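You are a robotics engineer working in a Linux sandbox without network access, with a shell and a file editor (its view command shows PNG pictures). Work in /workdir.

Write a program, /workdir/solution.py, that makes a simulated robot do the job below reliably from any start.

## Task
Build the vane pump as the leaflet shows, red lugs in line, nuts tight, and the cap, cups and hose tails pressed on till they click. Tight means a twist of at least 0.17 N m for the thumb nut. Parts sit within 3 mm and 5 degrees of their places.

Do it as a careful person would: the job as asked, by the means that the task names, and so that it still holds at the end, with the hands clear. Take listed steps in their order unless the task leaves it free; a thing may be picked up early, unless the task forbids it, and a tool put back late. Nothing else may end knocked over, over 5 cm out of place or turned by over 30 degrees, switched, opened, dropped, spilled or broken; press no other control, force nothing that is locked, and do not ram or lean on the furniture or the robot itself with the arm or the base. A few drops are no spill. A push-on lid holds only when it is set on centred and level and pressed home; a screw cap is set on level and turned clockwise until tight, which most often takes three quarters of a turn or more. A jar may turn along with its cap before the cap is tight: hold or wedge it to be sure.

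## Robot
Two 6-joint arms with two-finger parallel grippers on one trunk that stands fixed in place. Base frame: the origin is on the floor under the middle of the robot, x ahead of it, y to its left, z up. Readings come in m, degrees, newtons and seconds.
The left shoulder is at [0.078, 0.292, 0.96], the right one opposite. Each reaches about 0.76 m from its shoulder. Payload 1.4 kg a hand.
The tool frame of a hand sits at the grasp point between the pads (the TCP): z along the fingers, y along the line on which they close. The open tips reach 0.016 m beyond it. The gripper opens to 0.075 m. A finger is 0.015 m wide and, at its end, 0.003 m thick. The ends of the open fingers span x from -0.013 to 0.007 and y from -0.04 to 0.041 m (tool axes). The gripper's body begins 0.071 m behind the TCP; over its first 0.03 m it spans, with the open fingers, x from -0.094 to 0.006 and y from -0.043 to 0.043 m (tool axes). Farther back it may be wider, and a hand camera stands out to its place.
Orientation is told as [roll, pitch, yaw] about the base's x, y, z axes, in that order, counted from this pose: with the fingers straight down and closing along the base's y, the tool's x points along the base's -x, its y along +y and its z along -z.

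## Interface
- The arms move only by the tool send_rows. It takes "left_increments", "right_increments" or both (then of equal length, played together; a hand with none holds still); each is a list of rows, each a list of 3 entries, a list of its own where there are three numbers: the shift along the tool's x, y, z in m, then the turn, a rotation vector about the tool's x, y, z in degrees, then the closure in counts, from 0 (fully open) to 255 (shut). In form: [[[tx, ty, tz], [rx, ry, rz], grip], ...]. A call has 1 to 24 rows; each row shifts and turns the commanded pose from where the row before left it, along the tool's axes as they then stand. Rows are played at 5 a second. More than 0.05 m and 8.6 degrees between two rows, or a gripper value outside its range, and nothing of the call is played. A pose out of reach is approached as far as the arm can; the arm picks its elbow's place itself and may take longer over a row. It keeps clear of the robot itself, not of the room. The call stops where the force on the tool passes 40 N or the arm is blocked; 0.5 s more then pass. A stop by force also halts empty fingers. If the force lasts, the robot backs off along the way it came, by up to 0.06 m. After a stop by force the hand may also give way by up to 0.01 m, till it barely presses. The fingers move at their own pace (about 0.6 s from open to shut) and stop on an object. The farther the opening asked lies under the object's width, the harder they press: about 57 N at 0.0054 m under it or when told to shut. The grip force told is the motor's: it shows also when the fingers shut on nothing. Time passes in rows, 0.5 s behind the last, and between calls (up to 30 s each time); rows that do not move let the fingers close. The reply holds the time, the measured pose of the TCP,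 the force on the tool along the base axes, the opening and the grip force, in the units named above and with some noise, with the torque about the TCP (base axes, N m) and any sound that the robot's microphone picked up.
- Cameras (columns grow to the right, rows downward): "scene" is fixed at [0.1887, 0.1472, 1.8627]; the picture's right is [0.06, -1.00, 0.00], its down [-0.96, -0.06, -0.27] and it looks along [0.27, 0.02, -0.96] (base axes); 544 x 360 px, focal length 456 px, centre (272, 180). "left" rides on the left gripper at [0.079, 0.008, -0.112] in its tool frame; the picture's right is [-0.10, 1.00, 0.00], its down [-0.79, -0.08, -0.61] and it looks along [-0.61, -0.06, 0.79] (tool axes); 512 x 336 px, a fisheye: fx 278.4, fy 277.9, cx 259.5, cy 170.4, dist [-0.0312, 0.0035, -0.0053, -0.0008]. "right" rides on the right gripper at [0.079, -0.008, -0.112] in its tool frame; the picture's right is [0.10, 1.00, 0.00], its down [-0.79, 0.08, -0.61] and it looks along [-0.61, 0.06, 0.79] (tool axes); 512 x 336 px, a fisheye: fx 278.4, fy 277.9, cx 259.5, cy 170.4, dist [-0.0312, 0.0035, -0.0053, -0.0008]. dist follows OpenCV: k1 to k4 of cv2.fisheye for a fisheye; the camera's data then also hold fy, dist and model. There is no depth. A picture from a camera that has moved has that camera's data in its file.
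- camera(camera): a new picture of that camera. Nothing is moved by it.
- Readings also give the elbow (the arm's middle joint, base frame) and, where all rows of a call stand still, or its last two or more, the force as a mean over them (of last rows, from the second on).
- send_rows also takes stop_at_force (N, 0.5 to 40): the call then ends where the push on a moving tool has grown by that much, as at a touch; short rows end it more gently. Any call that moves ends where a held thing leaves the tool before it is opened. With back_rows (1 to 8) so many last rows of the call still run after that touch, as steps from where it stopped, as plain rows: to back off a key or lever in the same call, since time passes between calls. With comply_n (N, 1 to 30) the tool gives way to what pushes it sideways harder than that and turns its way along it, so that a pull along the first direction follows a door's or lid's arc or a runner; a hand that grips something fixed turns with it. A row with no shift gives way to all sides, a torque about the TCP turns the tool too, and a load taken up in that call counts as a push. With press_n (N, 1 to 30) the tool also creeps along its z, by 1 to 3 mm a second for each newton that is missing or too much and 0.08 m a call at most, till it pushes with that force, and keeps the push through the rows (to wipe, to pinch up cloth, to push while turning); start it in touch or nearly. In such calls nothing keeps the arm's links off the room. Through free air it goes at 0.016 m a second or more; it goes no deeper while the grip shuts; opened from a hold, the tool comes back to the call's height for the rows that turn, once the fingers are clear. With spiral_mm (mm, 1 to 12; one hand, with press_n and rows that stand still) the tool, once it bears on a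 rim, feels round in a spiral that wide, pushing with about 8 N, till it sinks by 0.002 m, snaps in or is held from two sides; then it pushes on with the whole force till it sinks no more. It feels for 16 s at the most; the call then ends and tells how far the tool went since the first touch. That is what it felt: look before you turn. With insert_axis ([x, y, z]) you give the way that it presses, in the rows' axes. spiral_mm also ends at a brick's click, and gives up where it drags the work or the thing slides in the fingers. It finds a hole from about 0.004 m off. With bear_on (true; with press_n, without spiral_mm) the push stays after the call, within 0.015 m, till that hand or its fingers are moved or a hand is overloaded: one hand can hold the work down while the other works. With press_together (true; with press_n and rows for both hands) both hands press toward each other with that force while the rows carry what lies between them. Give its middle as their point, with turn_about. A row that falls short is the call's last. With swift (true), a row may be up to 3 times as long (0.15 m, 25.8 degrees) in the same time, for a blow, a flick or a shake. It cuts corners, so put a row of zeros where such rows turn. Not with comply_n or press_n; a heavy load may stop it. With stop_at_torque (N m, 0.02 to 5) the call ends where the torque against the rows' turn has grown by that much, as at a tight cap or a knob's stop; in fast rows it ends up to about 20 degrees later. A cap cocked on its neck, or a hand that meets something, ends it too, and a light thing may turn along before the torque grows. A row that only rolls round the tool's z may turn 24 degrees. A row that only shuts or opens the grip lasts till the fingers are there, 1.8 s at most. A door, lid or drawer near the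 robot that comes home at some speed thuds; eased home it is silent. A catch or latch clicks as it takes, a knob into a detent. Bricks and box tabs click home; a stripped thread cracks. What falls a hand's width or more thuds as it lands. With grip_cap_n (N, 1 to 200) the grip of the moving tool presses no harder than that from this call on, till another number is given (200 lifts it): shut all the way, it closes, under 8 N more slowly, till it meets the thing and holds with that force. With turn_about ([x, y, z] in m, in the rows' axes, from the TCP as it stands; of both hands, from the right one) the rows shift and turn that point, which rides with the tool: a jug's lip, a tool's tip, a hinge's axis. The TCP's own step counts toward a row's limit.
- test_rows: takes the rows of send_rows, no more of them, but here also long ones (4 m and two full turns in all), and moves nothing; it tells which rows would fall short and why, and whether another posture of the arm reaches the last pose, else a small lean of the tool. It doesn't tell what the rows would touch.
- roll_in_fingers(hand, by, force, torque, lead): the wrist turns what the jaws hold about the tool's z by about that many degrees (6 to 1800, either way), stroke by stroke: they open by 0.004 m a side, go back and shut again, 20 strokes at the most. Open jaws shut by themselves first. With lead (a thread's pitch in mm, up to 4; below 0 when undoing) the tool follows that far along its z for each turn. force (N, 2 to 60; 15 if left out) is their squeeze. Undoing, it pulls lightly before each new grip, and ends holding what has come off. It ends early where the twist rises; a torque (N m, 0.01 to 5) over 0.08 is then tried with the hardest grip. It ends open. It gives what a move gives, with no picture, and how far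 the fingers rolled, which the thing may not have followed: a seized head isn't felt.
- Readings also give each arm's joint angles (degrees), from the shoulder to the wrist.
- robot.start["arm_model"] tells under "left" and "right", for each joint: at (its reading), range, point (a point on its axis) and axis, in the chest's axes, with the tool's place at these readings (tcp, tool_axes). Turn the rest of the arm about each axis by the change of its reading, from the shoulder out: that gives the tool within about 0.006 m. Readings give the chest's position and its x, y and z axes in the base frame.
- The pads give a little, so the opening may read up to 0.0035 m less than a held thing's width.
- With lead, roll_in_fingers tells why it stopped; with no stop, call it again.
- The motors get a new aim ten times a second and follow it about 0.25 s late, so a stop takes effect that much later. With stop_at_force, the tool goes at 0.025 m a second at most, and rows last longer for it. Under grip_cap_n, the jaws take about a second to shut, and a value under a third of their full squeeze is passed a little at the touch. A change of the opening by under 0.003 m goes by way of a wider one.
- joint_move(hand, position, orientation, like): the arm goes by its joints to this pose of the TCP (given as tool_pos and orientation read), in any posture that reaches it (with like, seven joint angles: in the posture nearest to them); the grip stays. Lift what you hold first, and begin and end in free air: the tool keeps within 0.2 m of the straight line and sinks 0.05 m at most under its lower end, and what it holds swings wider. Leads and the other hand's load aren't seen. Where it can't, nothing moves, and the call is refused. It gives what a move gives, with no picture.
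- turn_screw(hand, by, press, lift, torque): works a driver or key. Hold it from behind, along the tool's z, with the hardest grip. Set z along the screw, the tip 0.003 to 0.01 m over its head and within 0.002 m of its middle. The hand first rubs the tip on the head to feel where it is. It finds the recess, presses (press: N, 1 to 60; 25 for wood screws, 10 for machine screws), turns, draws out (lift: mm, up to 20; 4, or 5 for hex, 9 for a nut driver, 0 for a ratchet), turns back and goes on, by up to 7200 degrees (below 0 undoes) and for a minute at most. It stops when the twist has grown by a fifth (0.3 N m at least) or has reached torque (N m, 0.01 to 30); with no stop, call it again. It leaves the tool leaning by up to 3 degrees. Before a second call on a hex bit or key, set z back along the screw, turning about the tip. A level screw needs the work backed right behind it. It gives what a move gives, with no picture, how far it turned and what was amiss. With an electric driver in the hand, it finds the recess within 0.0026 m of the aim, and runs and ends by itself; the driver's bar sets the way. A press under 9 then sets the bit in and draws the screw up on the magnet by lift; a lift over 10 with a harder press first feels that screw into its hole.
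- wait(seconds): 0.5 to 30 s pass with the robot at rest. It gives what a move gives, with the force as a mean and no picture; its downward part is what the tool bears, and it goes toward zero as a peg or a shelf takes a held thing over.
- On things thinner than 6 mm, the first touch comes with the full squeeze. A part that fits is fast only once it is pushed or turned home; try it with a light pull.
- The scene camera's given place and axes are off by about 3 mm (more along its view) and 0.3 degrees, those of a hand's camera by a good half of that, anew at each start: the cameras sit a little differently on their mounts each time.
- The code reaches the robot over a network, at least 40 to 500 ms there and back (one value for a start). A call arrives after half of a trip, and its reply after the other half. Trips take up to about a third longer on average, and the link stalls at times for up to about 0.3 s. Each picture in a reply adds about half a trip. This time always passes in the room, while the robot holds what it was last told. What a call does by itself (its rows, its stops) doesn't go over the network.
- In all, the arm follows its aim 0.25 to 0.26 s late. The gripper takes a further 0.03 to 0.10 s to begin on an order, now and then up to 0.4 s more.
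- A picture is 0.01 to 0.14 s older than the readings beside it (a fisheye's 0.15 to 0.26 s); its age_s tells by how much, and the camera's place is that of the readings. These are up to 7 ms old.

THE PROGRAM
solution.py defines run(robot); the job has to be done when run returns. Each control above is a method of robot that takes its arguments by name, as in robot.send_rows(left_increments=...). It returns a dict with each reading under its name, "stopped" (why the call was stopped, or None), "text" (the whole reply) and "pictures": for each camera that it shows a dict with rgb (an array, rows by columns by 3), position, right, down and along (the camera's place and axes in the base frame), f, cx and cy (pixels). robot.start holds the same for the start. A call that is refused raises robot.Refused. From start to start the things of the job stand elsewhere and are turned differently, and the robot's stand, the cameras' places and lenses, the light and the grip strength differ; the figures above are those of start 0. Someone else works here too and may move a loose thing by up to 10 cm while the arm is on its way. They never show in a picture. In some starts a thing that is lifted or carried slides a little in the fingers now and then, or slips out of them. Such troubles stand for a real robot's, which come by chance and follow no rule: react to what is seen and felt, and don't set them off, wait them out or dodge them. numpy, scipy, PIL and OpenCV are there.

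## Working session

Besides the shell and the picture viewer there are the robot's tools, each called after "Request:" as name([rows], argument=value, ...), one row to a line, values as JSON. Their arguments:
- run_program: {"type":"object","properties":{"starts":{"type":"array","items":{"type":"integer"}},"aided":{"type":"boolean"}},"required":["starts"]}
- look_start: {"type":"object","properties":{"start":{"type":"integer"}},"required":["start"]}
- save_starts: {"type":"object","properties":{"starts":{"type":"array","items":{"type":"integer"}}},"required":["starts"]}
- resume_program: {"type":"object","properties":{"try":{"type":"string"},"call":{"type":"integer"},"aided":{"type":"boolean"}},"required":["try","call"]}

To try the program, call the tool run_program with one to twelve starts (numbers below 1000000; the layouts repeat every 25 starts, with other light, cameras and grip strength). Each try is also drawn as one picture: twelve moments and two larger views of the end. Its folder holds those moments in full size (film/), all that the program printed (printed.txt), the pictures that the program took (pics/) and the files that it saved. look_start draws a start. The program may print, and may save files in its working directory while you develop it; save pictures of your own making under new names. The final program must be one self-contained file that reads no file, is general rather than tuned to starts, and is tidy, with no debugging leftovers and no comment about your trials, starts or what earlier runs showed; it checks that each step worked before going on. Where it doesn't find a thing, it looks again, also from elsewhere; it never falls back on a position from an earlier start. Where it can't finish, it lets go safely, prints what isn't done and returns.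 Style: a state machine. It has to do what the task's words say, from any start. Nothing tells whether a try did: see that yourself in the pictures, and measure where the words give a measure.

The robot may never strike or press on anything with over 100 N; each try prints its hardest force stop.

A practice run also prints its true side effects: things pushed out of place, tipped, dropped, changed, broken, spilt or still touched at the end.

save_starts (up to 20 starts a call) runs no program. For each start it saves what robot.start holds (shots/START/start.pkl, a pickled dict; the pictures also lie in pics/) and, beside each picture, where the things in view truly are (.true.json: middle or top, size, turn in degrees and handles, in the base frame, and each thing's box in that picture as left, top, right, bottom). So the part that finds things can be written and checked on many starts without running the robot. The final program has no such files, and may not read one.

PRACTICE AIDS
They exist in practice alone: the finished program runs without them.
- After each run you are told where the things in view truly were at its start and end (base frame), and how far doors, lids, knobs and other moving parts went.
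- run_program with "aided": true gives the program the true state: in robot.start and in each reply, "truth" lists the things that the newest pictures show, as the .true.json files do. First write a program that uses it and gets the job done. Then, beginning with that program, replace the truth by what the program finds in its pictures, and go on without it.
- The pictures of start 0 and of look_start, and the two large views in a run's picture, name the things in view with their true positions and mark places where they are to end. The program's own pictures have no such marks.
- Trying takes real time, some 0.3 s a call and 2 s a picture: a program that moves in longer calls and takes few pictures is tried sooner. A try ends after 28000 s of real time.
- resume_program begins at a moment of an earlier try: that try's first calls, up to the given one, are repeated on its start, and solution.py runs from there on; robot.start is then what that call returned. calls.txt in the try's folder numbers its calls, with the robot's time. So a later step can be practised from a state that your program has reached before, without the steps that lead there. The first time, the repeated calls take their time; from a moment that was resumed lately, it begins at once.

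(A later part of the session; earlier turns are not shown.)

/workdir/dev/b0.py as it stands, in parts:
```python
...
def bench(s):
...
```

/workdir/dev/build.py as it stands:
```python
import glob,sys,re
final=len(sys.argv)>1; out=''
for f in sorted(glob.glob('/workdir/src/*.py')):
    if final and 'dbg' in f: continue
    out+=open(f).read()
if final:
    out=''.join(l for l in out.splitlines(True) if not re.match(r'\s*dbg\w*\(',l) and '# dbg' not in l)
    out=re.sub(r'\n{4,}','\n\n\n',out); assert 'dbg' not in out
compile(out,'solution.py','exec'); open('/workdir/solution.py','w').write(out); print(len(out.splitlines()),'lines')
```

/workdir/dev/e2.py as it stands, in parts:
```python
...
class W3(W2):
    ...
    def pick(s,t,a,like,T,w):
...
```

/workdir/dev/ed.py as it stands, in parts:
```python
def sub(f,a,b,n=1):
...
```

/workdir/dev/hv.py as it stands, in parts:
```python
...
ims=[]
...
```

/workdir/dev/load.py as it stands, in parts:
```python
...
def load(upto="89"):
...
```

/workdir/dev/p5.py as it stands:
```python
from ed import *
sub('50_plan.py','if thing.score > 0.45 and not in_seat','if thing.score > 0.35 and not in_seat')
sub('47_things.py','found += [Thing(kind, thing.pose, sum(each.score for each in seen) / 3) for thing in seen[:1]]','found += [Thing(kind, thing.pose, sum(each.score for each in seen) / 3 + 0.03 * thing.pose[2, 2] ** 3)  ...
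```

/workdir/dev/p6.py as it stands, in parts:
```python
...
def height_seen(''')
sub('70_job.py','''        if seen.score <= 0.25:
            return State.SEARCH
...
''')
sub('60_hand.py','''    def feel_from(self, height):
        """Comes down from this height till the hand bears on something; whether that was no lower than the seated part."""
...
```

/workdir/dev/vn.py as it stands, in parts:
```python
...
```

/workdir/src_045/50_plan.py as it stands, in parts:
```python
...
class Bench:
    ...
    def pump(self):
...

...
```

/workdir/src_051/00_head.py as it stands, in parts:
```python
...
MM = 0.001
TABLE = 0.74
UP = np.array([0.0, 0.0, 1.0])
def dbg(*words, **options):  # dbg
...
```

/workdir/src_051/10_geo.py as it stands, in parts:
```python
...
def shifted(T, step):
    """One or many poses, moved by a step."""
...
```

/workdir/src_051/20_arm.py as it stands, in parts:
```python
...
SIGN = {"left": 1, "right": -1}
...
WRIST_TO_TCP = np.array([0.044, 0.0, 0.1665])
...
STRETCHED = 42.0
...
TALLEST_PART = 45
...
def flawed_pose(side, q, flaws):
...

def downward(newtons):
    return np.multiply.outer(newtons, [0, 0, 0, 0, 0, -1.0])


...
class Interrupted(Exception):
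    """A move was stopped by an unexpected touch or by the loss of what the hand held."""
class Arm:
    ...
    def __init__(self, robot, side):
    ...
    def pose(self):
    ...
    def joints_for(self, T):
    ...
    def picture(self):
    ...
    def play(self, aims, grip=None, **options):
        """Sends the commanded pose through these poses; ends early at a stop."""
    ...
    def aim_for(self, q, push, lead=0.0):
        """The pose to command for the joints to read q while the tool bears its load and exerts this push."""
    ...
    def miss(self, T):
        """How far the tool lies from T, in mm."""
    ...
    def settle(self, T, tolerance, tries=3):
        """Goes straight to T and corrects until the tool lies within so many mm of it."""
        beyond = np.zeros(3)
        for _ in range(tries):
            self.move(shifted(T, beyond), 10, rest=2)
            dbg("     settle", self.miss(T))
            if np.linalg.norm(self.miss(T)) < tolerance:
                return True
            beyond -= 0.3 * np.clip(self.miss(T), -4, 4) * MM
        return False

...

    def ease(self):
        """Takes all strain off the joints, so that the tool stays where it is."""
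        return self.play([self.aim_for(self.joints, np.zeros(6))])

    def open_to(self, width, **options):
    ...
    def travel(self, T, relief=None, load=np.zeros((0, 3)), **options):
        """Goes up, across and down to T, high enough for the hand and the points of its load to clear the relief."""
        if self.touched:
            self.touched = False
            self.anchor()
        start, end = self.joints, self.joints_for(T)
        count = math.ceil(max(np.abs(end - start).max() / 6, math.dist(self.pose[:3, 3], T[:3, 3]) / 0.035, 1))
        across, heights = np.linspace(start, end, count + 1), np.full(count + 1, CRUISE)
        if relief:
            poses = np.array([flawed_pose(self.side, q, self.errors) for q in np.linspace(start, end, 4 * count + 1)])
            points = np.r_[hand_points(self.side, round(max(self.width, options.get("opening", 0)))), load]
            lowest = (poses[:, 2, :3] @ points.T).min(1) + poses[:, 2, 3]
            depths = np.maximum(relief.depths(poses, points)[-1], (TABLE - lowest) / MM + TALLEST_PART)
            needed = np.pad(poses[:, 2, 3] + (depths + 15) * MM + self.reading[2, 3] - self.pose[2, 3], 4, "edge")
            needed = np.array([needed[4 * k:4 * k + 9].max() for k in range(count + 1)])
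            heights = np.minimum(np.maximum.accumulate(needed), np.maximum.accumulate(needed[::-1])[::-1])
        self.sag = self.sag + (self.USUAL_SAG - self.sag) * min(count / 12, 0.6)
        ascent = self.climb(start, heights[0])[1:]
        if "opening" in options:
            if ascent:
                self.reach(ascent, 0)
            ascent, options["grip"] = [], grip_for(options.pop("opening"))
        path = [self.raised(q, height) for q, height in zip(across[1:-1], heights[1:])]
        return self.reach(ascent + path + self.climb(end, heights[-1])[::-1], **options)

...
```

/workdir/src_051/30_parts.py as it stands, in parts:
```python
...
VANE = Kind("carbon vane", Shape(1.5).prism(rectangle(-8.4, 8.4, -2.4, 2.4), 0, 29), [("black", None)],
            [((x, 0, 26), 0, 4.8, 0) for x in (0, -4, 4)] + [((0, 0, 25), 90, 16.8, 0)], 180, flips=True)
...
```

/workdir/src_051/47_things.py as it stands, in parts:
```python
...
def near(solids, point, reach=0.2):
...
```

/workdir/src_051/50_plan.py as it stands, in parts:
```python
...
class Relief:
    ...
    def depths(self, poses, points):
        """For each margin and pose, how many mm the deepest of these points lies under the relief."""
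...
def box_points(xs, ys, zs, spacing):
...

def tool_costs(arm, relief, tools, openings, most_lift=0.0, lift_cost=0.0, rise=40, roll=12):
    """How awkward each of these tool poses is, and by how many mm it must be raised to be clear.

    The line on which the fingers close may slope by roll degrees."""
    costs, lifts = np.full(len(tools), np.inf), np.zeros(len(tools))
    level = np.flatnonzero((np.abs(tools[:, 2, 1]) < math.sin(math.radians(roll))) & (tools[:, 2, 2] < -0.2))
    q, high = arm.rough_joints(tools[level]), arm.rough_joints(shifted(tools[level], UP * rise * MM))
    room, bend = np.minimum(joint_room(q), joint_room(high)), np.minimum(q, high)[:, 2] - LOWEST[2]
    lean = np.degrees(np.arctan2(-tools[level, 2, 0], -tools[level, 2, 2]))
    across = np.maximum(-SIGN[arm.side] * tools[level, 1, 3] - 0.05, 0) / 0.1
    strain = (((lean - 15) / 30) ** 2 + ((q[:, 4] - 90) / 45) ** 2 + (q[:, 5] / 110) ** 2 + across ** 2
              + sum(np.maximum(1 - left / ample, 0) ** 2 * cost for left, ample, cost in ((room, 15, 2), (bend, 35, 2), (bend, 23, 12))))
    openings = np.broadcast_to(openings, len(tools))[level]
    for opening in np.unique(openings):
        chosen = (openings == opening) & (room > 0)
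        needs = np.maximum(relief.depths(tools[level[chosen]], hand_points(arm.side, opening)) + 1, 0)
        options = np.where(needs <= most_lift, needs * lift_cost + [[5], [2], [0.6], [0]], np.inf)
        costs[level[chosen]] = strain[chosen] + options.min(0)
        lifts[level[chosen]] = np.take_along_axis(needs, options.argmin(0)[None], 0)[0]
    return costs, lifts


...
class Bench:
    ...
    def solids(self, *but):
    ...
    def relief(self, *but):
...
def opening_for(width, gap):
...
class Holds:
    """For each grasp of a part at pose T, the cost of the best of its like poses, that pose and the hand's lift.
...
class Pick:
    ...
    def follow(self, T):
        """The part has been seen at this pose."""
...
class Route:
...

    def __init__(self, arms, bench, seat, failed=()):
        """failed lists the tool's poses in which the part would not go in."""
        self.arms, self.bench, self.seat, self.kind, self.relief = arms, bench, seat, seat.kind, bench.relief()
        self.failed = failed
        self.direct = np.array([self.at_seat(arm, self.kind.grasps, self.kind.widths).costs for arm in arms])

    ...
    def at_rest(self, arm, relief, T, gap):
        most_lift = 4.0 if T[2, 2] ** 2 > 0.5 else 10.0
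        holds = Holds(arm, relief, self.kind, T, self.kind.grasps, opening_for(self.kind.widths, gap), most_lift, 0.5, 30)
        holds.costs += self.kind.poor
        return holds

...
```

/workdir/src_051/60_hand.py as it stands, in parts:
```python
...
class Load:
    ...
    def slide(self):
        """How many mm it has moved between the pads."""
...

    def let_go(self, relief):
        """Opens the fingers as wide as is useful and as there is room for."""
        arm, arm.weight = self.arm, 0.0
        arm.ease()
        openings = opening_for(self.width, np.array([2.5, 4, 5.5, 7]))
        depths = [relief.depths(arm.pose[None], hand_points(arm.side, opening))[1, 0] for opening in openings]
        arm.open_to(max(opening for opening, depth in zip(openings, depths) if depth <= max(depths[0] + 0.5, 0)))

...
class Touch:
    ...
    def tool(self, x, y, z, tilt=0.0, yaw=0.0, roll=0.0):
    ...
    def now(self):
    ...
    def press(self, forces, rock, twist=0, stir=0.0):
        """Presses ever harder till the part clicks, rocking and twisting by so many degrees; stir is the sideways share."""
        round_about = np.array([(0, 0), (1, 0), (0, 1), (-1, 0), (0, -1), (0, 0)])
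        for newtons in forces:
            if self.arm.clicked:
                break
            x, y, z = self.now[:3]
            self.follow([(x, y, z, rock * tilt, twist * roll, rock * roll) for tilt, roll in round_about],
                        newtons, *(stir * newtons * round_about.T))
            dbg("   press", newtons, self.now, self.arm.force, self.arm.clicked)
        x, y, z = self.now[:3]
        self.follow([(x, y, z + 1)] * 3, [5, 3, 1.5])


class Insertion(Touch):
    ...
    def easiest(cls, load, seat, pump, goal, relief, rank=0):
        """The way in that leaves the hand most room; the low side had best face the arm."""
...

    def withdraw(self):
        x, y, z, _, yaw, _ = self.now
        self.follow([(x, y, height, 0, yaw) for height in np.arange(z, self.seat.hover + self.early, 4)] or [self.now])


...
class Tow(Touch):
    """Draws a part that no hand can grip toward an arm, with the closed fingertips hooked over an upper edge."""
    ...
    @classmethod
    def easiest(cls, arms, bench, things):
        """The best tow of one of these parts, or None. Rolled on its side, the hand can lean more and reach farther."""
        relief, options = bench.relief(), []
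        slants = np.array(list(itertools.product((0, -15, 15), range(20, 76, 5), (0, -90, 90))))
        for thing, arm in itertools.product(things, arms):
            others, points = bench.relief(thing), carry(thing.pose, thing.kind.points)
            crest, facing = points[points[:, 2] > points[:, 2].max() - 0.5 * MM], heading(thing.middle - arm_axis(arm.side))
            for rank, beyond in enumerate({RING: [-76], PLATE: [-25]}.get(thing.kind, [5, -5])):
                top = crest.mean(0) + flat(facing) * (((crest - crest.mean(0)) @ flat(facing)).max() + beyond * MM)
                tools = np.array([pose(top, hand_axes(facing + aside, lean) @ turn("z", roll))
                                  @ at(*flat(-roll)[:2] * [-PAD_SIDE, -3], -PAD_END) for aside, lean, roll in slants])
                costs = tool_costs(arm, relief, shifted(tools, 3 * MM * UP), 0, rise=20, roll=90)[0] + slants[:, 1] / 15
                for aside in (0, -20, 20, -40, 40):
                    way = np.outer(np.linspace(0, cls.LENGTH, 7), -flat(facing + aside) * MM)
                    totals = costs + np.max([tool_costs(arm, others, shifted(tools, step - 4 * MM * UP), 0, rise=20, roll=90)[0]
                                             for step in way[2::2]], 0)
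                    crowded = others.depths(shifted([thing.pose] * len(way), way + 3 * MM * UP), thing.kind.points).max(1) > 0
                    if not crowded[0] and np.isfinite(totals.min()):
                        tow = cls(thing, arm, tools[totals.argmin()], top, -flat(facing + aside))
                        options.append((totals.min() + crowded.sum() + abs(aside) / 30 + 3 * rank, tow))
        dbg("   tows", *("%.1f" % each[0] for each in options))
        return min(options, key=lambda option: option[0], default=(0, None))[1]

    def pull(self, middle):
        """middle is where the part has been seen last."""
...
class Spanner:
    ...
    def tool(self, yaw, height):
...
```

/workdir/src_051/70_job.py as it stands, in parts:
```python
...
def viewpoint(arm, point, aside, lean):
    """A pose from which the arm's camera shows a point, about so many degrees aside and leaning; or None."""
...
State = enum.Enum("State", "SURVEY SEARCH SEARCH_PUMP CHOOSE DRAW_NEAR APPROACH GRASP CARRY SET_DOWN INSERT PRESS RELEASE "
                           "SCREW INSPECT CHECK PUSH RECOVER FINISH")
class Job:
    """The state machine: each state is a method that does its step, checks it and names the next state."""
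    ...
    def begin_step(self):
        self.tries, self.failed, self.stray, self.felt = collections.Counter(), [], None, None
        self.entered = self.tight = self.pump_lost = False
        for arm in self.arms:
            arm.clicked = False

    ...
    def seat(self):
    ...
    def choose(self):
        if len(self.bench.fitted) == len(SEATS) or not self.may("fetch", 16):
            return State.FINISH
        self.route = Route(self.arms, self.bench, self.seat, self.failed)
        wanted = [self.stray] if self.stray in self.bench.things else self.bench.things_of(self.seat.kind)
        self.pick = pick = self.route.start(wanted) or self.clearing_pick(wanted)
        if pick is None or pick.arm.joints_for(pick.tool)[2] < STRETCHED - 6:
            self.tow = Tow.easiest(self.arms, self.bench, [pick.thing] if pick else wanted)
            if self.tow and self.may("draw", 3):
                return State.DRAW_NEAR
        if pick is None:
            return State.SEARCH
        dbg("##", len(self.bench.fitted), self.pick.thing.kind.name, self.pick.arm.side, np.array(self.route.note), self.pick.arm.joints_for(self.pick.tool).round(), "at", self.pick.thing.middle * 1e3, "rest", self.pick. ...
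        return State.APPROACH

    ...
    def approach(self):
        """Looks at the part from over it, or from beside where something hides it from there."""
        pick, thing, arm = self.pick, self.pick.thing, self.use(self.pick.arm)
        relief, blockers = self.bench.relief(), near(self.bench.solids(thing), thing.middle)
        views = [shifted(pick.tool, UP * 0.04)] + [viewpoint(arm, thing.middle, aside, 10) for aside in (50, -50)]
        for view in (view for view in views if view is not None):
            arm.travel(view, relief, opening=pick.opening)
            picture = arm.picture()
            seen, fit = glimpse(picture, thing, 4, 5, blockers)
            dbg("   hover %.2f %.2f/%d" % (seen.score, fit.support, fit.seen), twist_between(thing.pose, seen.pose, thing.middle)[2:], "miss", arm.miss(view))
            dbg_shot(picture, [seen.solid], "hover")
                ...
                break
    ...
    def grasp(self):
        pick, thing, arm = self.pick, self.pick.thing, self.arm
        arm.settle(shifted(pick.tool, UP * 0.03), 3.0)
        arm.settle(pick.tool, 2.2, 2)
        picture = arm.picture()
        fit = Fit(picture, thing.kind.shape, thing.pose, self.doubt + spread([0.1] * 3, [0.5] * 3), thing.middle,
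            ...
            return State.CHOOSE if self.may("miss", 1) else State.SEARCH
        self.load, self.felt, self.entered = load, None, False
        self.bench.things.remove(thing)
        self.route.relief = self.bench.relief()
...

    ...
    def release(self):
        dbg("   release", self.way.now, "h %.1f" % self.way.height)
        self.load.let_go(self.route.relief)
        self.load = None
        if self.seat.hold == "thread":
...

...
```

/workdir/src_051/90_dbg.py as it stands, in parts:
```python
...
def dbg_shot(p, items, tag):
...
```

View /workdir/runs/051_start100/film.png

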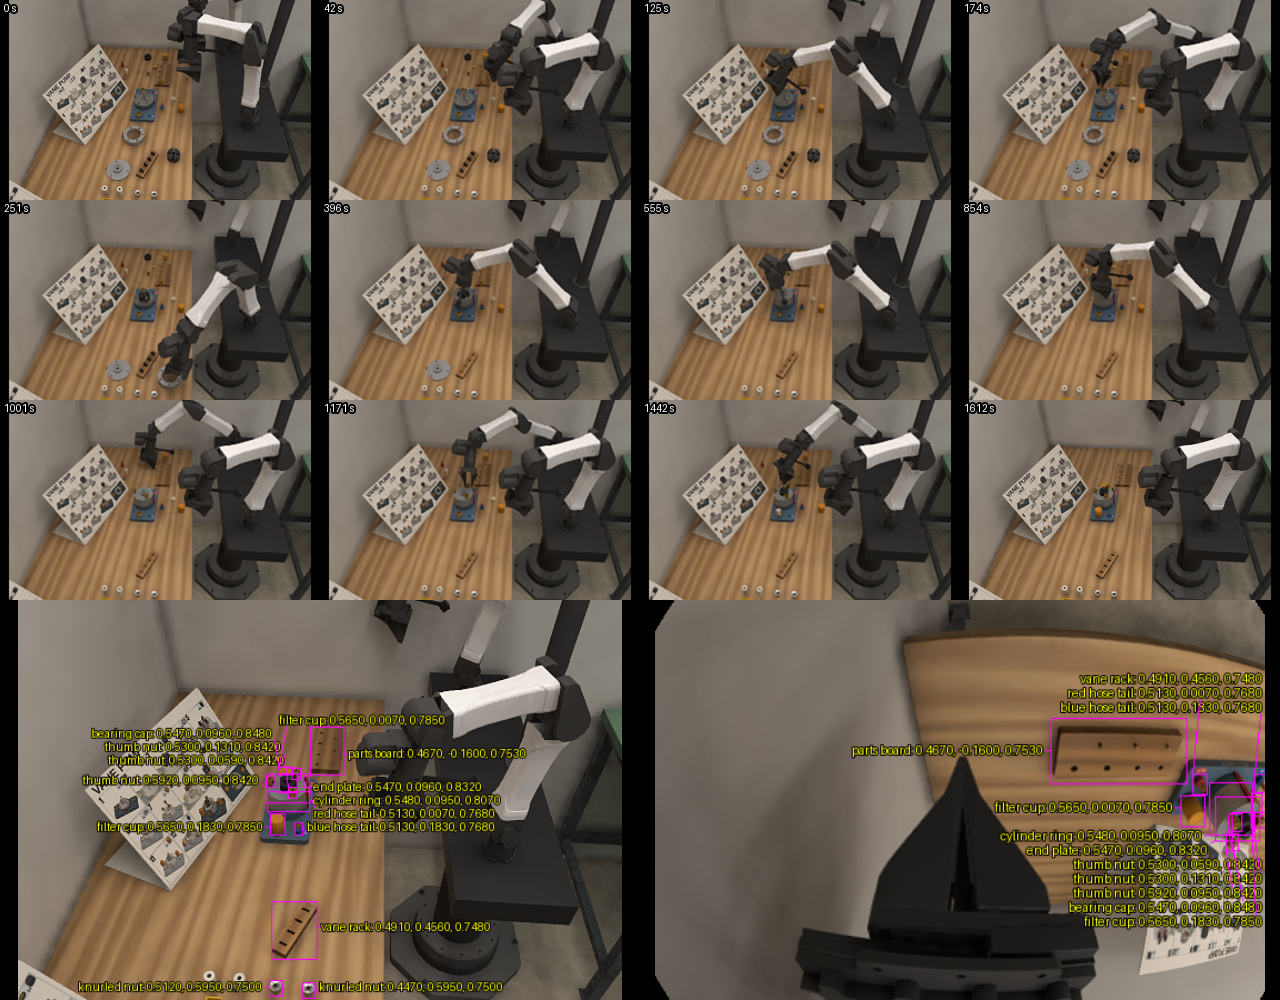

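```bash
cd /workdir/dev
cat > e60.py <<'E'
from ed import *
# wrist motor
sub('20_arm.py','''def downward(newtons):''','''def wrist_poses(side, tools, q):
    """For tool poses and their joint angles, the poses of the link that bears the wrist's jutting motor."""
    turns = Rotation.from_euler("ZY", np.c_[-SIGN[side] * q[:, 0], q[:, 1:4].sum(1) - 180], degrees=True)
    poses = tools @ pose(-WRIST_TO_TCP)
    poses[:, :3, :3] = turns.as_matrix()
    return poses


def downward(newtons):''')
sub('20_arm.py','''            depths = np.maximum(relief.depths(poses, points)[-1], (TABLE - lowest) / MM + TALLEST_PART)
''','''            depths = np.max([relief.depths(poses, points)[-1], (TABLE - lowest) / MM + TALLEST_PART,
                             relief.depths(wrist_poses(self.side, poses, way), WRIST_MOTOR)[-1] - 8], 0)
''')
sub('20_arm.py','''            poses = np.array([flawed_pose(self.side, q, self.errors) for q in np.linspace(start, end, 4 * count + 1)])
''','''            way = np.linspace(start, end, 4 * count + 1)
            poses = np.array([flawed_pose(self.side, q, self.errors) for q in way])
''')
sub('20_arm.py','''            dbg("     settle", self.miss(T))
''','''            dbg("     settle", self.miss(T))
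            if "leant on" in self.reply["text"]:
                raise Interrupted("the arm touches something")
''')
sub('20_arm.py','''    def ease(self):
        """Takes all strain off the joints, so that the tool stays where it is."""
        return self.play([self.aim_for(self.joints, np.zeros(6))])
''','''    def ease(self, force=np.zeros(3)):
        """Takes all strain off the joints, but for this force, so that the tool stays where it is."""
        return self.play([self.aim_for(self.joints, np.r_[0, 0, 0, force])])
''')
sub('50_plan.py','''def tool_costs(''','''WRIST_MOTOR = box_points((45, 100), (-31, 31), (-31, 31), 21) * MM


def tool_costs(''')
sub('50_plan.py','''    openings = np.broadcast_to(openings, len(tools))[level]
''','''    if len(level):
        room[relief.depths(wrist_poses(arm.side, tools[level], q), WRIST_MOTOR)[-1] > -3] = 0
    openings = np.broadcast_to(openings, len(tools))[level]
''')
# shun missed picks
sub('50_plan.py','''    def __init__(self, arms, bench, seat, failed=()):
        """failed lists the tool's poses in which the part would not go in."""''','''    def __init__(self, arms, bench, seat, failed=(), missed=()):
        """failed and missed list the tool's poses in which the part would not go in, or could not be gripped."""''')
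sub('50_plan.py','''        self.failed = failed
''','''        self.failed, self.missed = failed, missed
''')
sub('50_plan.py','''        holds = Holds(arm, relief, self.kind, T, self.kind.grasps, opening_for(self.kind.widths, gap), most_lift, 0.5, 30)
''','''        shunned = [tool for tool in self.missed if math.dist(tool[:2, 3], T[:2, 3]) < self.kind.radius + 0.04]
        holds = Holds(arm, relief, self.kind, T, self.kind.grasps, opening_for(self.kind.widths, gap), most_lift, 0.5, 30,
                      shunned=shunned)
''')
sub('70_job.py','''        self.tries, self.failed, self.stray, self.felt = collections.Counter(), [], None, None
''','''        self.tries, self.failed, self.missed, self.stray, self.felt = collections.Counter(), [], [], None, None
''')
sub('70_job.py','self.seat, self.failed)','self.seat, self.failed, self.missed)')
sub('70_job.py','''        if pick is None or pick.arm.joints_for(pick.tool)[2] < STRETCHED - 6:
            self.tow = Tow.easiest(self.arms, self.bench, [pick.thing] if pick else wanted)
''','''        if pick is None or pick.arm.joints_for(pick.tool)[2] < STRETCHED - (6 if self.missed else 12):
            self.tow = Tow.easiest(self.arms, self.bench, [pick.thing] if pick else wanted, pick is None or len(self.missed) > 2)
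''')
sub('70_job.py','''        relief, blockers = self.bench.relief(), near(self.bench.solids(thing), thing.middle)
        views =''','''        relief, blockers = self.bench.relief(), near(self.bench.solids(thing), thing.middle)
        views =''')
sub('70_job.py','''        pick, thing, arm = self.pick, self.pick.thing, self.arm
        arm.settle(shifted(pick.tool, UP * 0.03), 3.0)
''','''        pick, thing, arm = self.pick, self.pick.thing, self.arm
        self.missed.append(pick.tool)
        arm.settle(shifted(pick.tool, UP * 0.03), 3.0)
''')
sub('70_job.py','''        self.load, self.felt, self.entered = load, None, False
''','''        self.load, self.felt, self.entered, self.missed = load, None, False, []
''')
sub('60_hand.py','''    def easiest(cls, arms, bench, things):
        """The best tow of one of these parts, or None. Rolled on its side, the hand can lean more and reach farther."""''','''    def easiest(cls, arms, bench, things, narrow):
        """The best tow of one of these parts, or None; narrow allows a way that leads close by something.

        Rolled on its side, the hand can lean more and reach farther."""''')
sub('60_hand.py','if not crowded[0] and np.isfinite','if not crowded[0 if narrow else -1] and np.isfinite')
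# parting push and snug vanes
sub('60_hand.py','''    def let_go(self, relief):
        """Opens the fingers as wide as is useful and as there is room for."""
        arm, arm.weight = self.arm, 0.0
        arm.ease()
''','''    def let_go(self, relief, force=np.zeros(3)):
        """Opens the fingers as wide as is useful and as there is room for, pushing the part with this force to the last."""
        arm, arm.weight = self.arm, 0.0
        arm.ease(force)
''')
sub('60_hand.py','''        for newtons in forces:
            if self.arm.clicked:
                break
            x, y, z = self.now[:3]
''','''        newtons = 4
        for newtons in itertools.takewhile(lambda _: not self.arm.clicked, forces):
            x, y, z = self.now[:3]
''')
sub('60_hand.py','''        self.follow([(x, y, z + 1)] * 3, [5, 3, 1.5])
''','''        easing = np.arange(newtons - 2, 1, -2)
        self.follow([(x, y, z + 0.5)] * len(easing), easing)
''')
sub('60_hand.py','''    def withdraw(self):''','''    def slide(self, way):
        """Slides the part this level way as far as its seat allows."""
        start, along = self.now, way @ self.axes
        steps = np.array([1, 2, 3, 4, 4.5, 4.5, 4.5])
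        self.follow([start + np.r_[along * step, 0, 0, 0] for step in steps], 0, *(1.5 * along[:2]))
        dbg("   slid", (self.now - start)[:3] @ along, self.now)

    def withdraw(self):''')
sub('70_job.py','''        dbg("   release", self.way.now, "h %.1f" % self.way.height)
        self.load.let_go(self.route.relief)
''','''        """Vanes could lie anywhere along their slots, and a part that has just clicked comes loose at a light pull."""
        dbg("   release", self.way.now, "h %.1f" % self.way.height)
        way = -UP * (self.seat.hold == "click")
        if self.seat.kind is VANE:
            way = -(self.bench.pump @ self.seat.place)[:3, 0]
            self.way.slide(way)
        self.load.let_go(self.route.relief, 2 * way)
''')
E
python e60.py && cat > x5.py <<'E'

# experiment: stop after the vanes
def _choose(self, _old=Job.choose):
    return State.FINISH if len(self.bench.fitted) == 8 else _old(self)
Job.choose = _choose
def _finish(self, _old=Job.finish):
    if len(self.bench.fitted) == 8:
        arm = self.arm; view = viewpoint(arm, self.bench.pump[:3, 3] + UP * 0.08, 0, 0)
        if view is not None: arm.travel(view, self.bench.relief(), rest=2)
        dbg_shot(arm.picture(), [], 'vanes'); return None
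    return _old(self)
Job.finish = _finish
E
cp /workdir/v/a.png /tmp/a.png; time python b2.py '[16,1,4,0]' | grep -v fingertips | cut -c1-170
```

```text
16 14s push-pin40 pinR55/q38[9.8+2.8] push-pin29 push-rot29 push-rin29 vanL10/q116[0.2+inf]> vanR29/q107[0.3+4.7] push-van40 vanL50/q156[2.7+9.8] push-van29 push-van29 va
1 10s push-pin29 push-pin29 push-rot29 push-rin29 push-van40 vanL40/q128[1.2+8.6] push-van29 pla:NONE(792,324;seat 0.7) push-pla29 (40:100) push-nut40 (45:90) (35:80) pus
4 13s push-pin40 push-pin29 push-rot29 push-rin29 vanL10/q73[0.3+inf]> vanR29/q128[0.3+4.1] push-van40 vanL55/q140[2.7+10.5] push-van29 push-van29 vanL10/q81[0.4+inf]> va
0 12s push-pin29 push-pin29 rinL10/q69[0.3+inf]> rinL20/q131[0.2+2.0] push-rin29 push-van40 vanL29/q83[0.7+9.0] push-van29 plaL29/q51[0.4+inf]> plaL29/q121[0.4+0.8] push-
real	0m50.624s
user	0m51.973s
sys	0m1.510s
```

```bash
cd /workdir && python dev/build.py && cat dev/x5.py >> solution.py && sed -n '/def press(self, forces/,/^class Insertion/p' src/60_hand.py
```

```text
2697 lines
    def press(self, forces, rock, twist=0, stir=0.0):
        """Presses ever harder till the part clicks, rocking and twisting by so many degrees; stir is the sideways share."""
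        round_about = np.array([(0, 0), (1, 0), (0, 1), (-1, 0), (0, -1), (0, 0)])
        newtons = 4
        for newtons in itertools.takewhile(lambda _: not self.arm.clicked, forces):
            x, y, z = self.now[:3]
            self.follow([(x, y, z, rock * tilt, twist * roll, rock * roll) for tilt, roll in round_about],
                        newtons, *(stir * newtons * round_about.T))
            dbg("   press", newtons, self.now, self.arm.force, self.arm.clicked)
        x, y, z = self.now[:3]
        easing = np.arange(newtons - 2, 1, -2)
        self.follow([(x, y, z + 0.5)] * len(easing), easing)


class Insertion(Touch):
```

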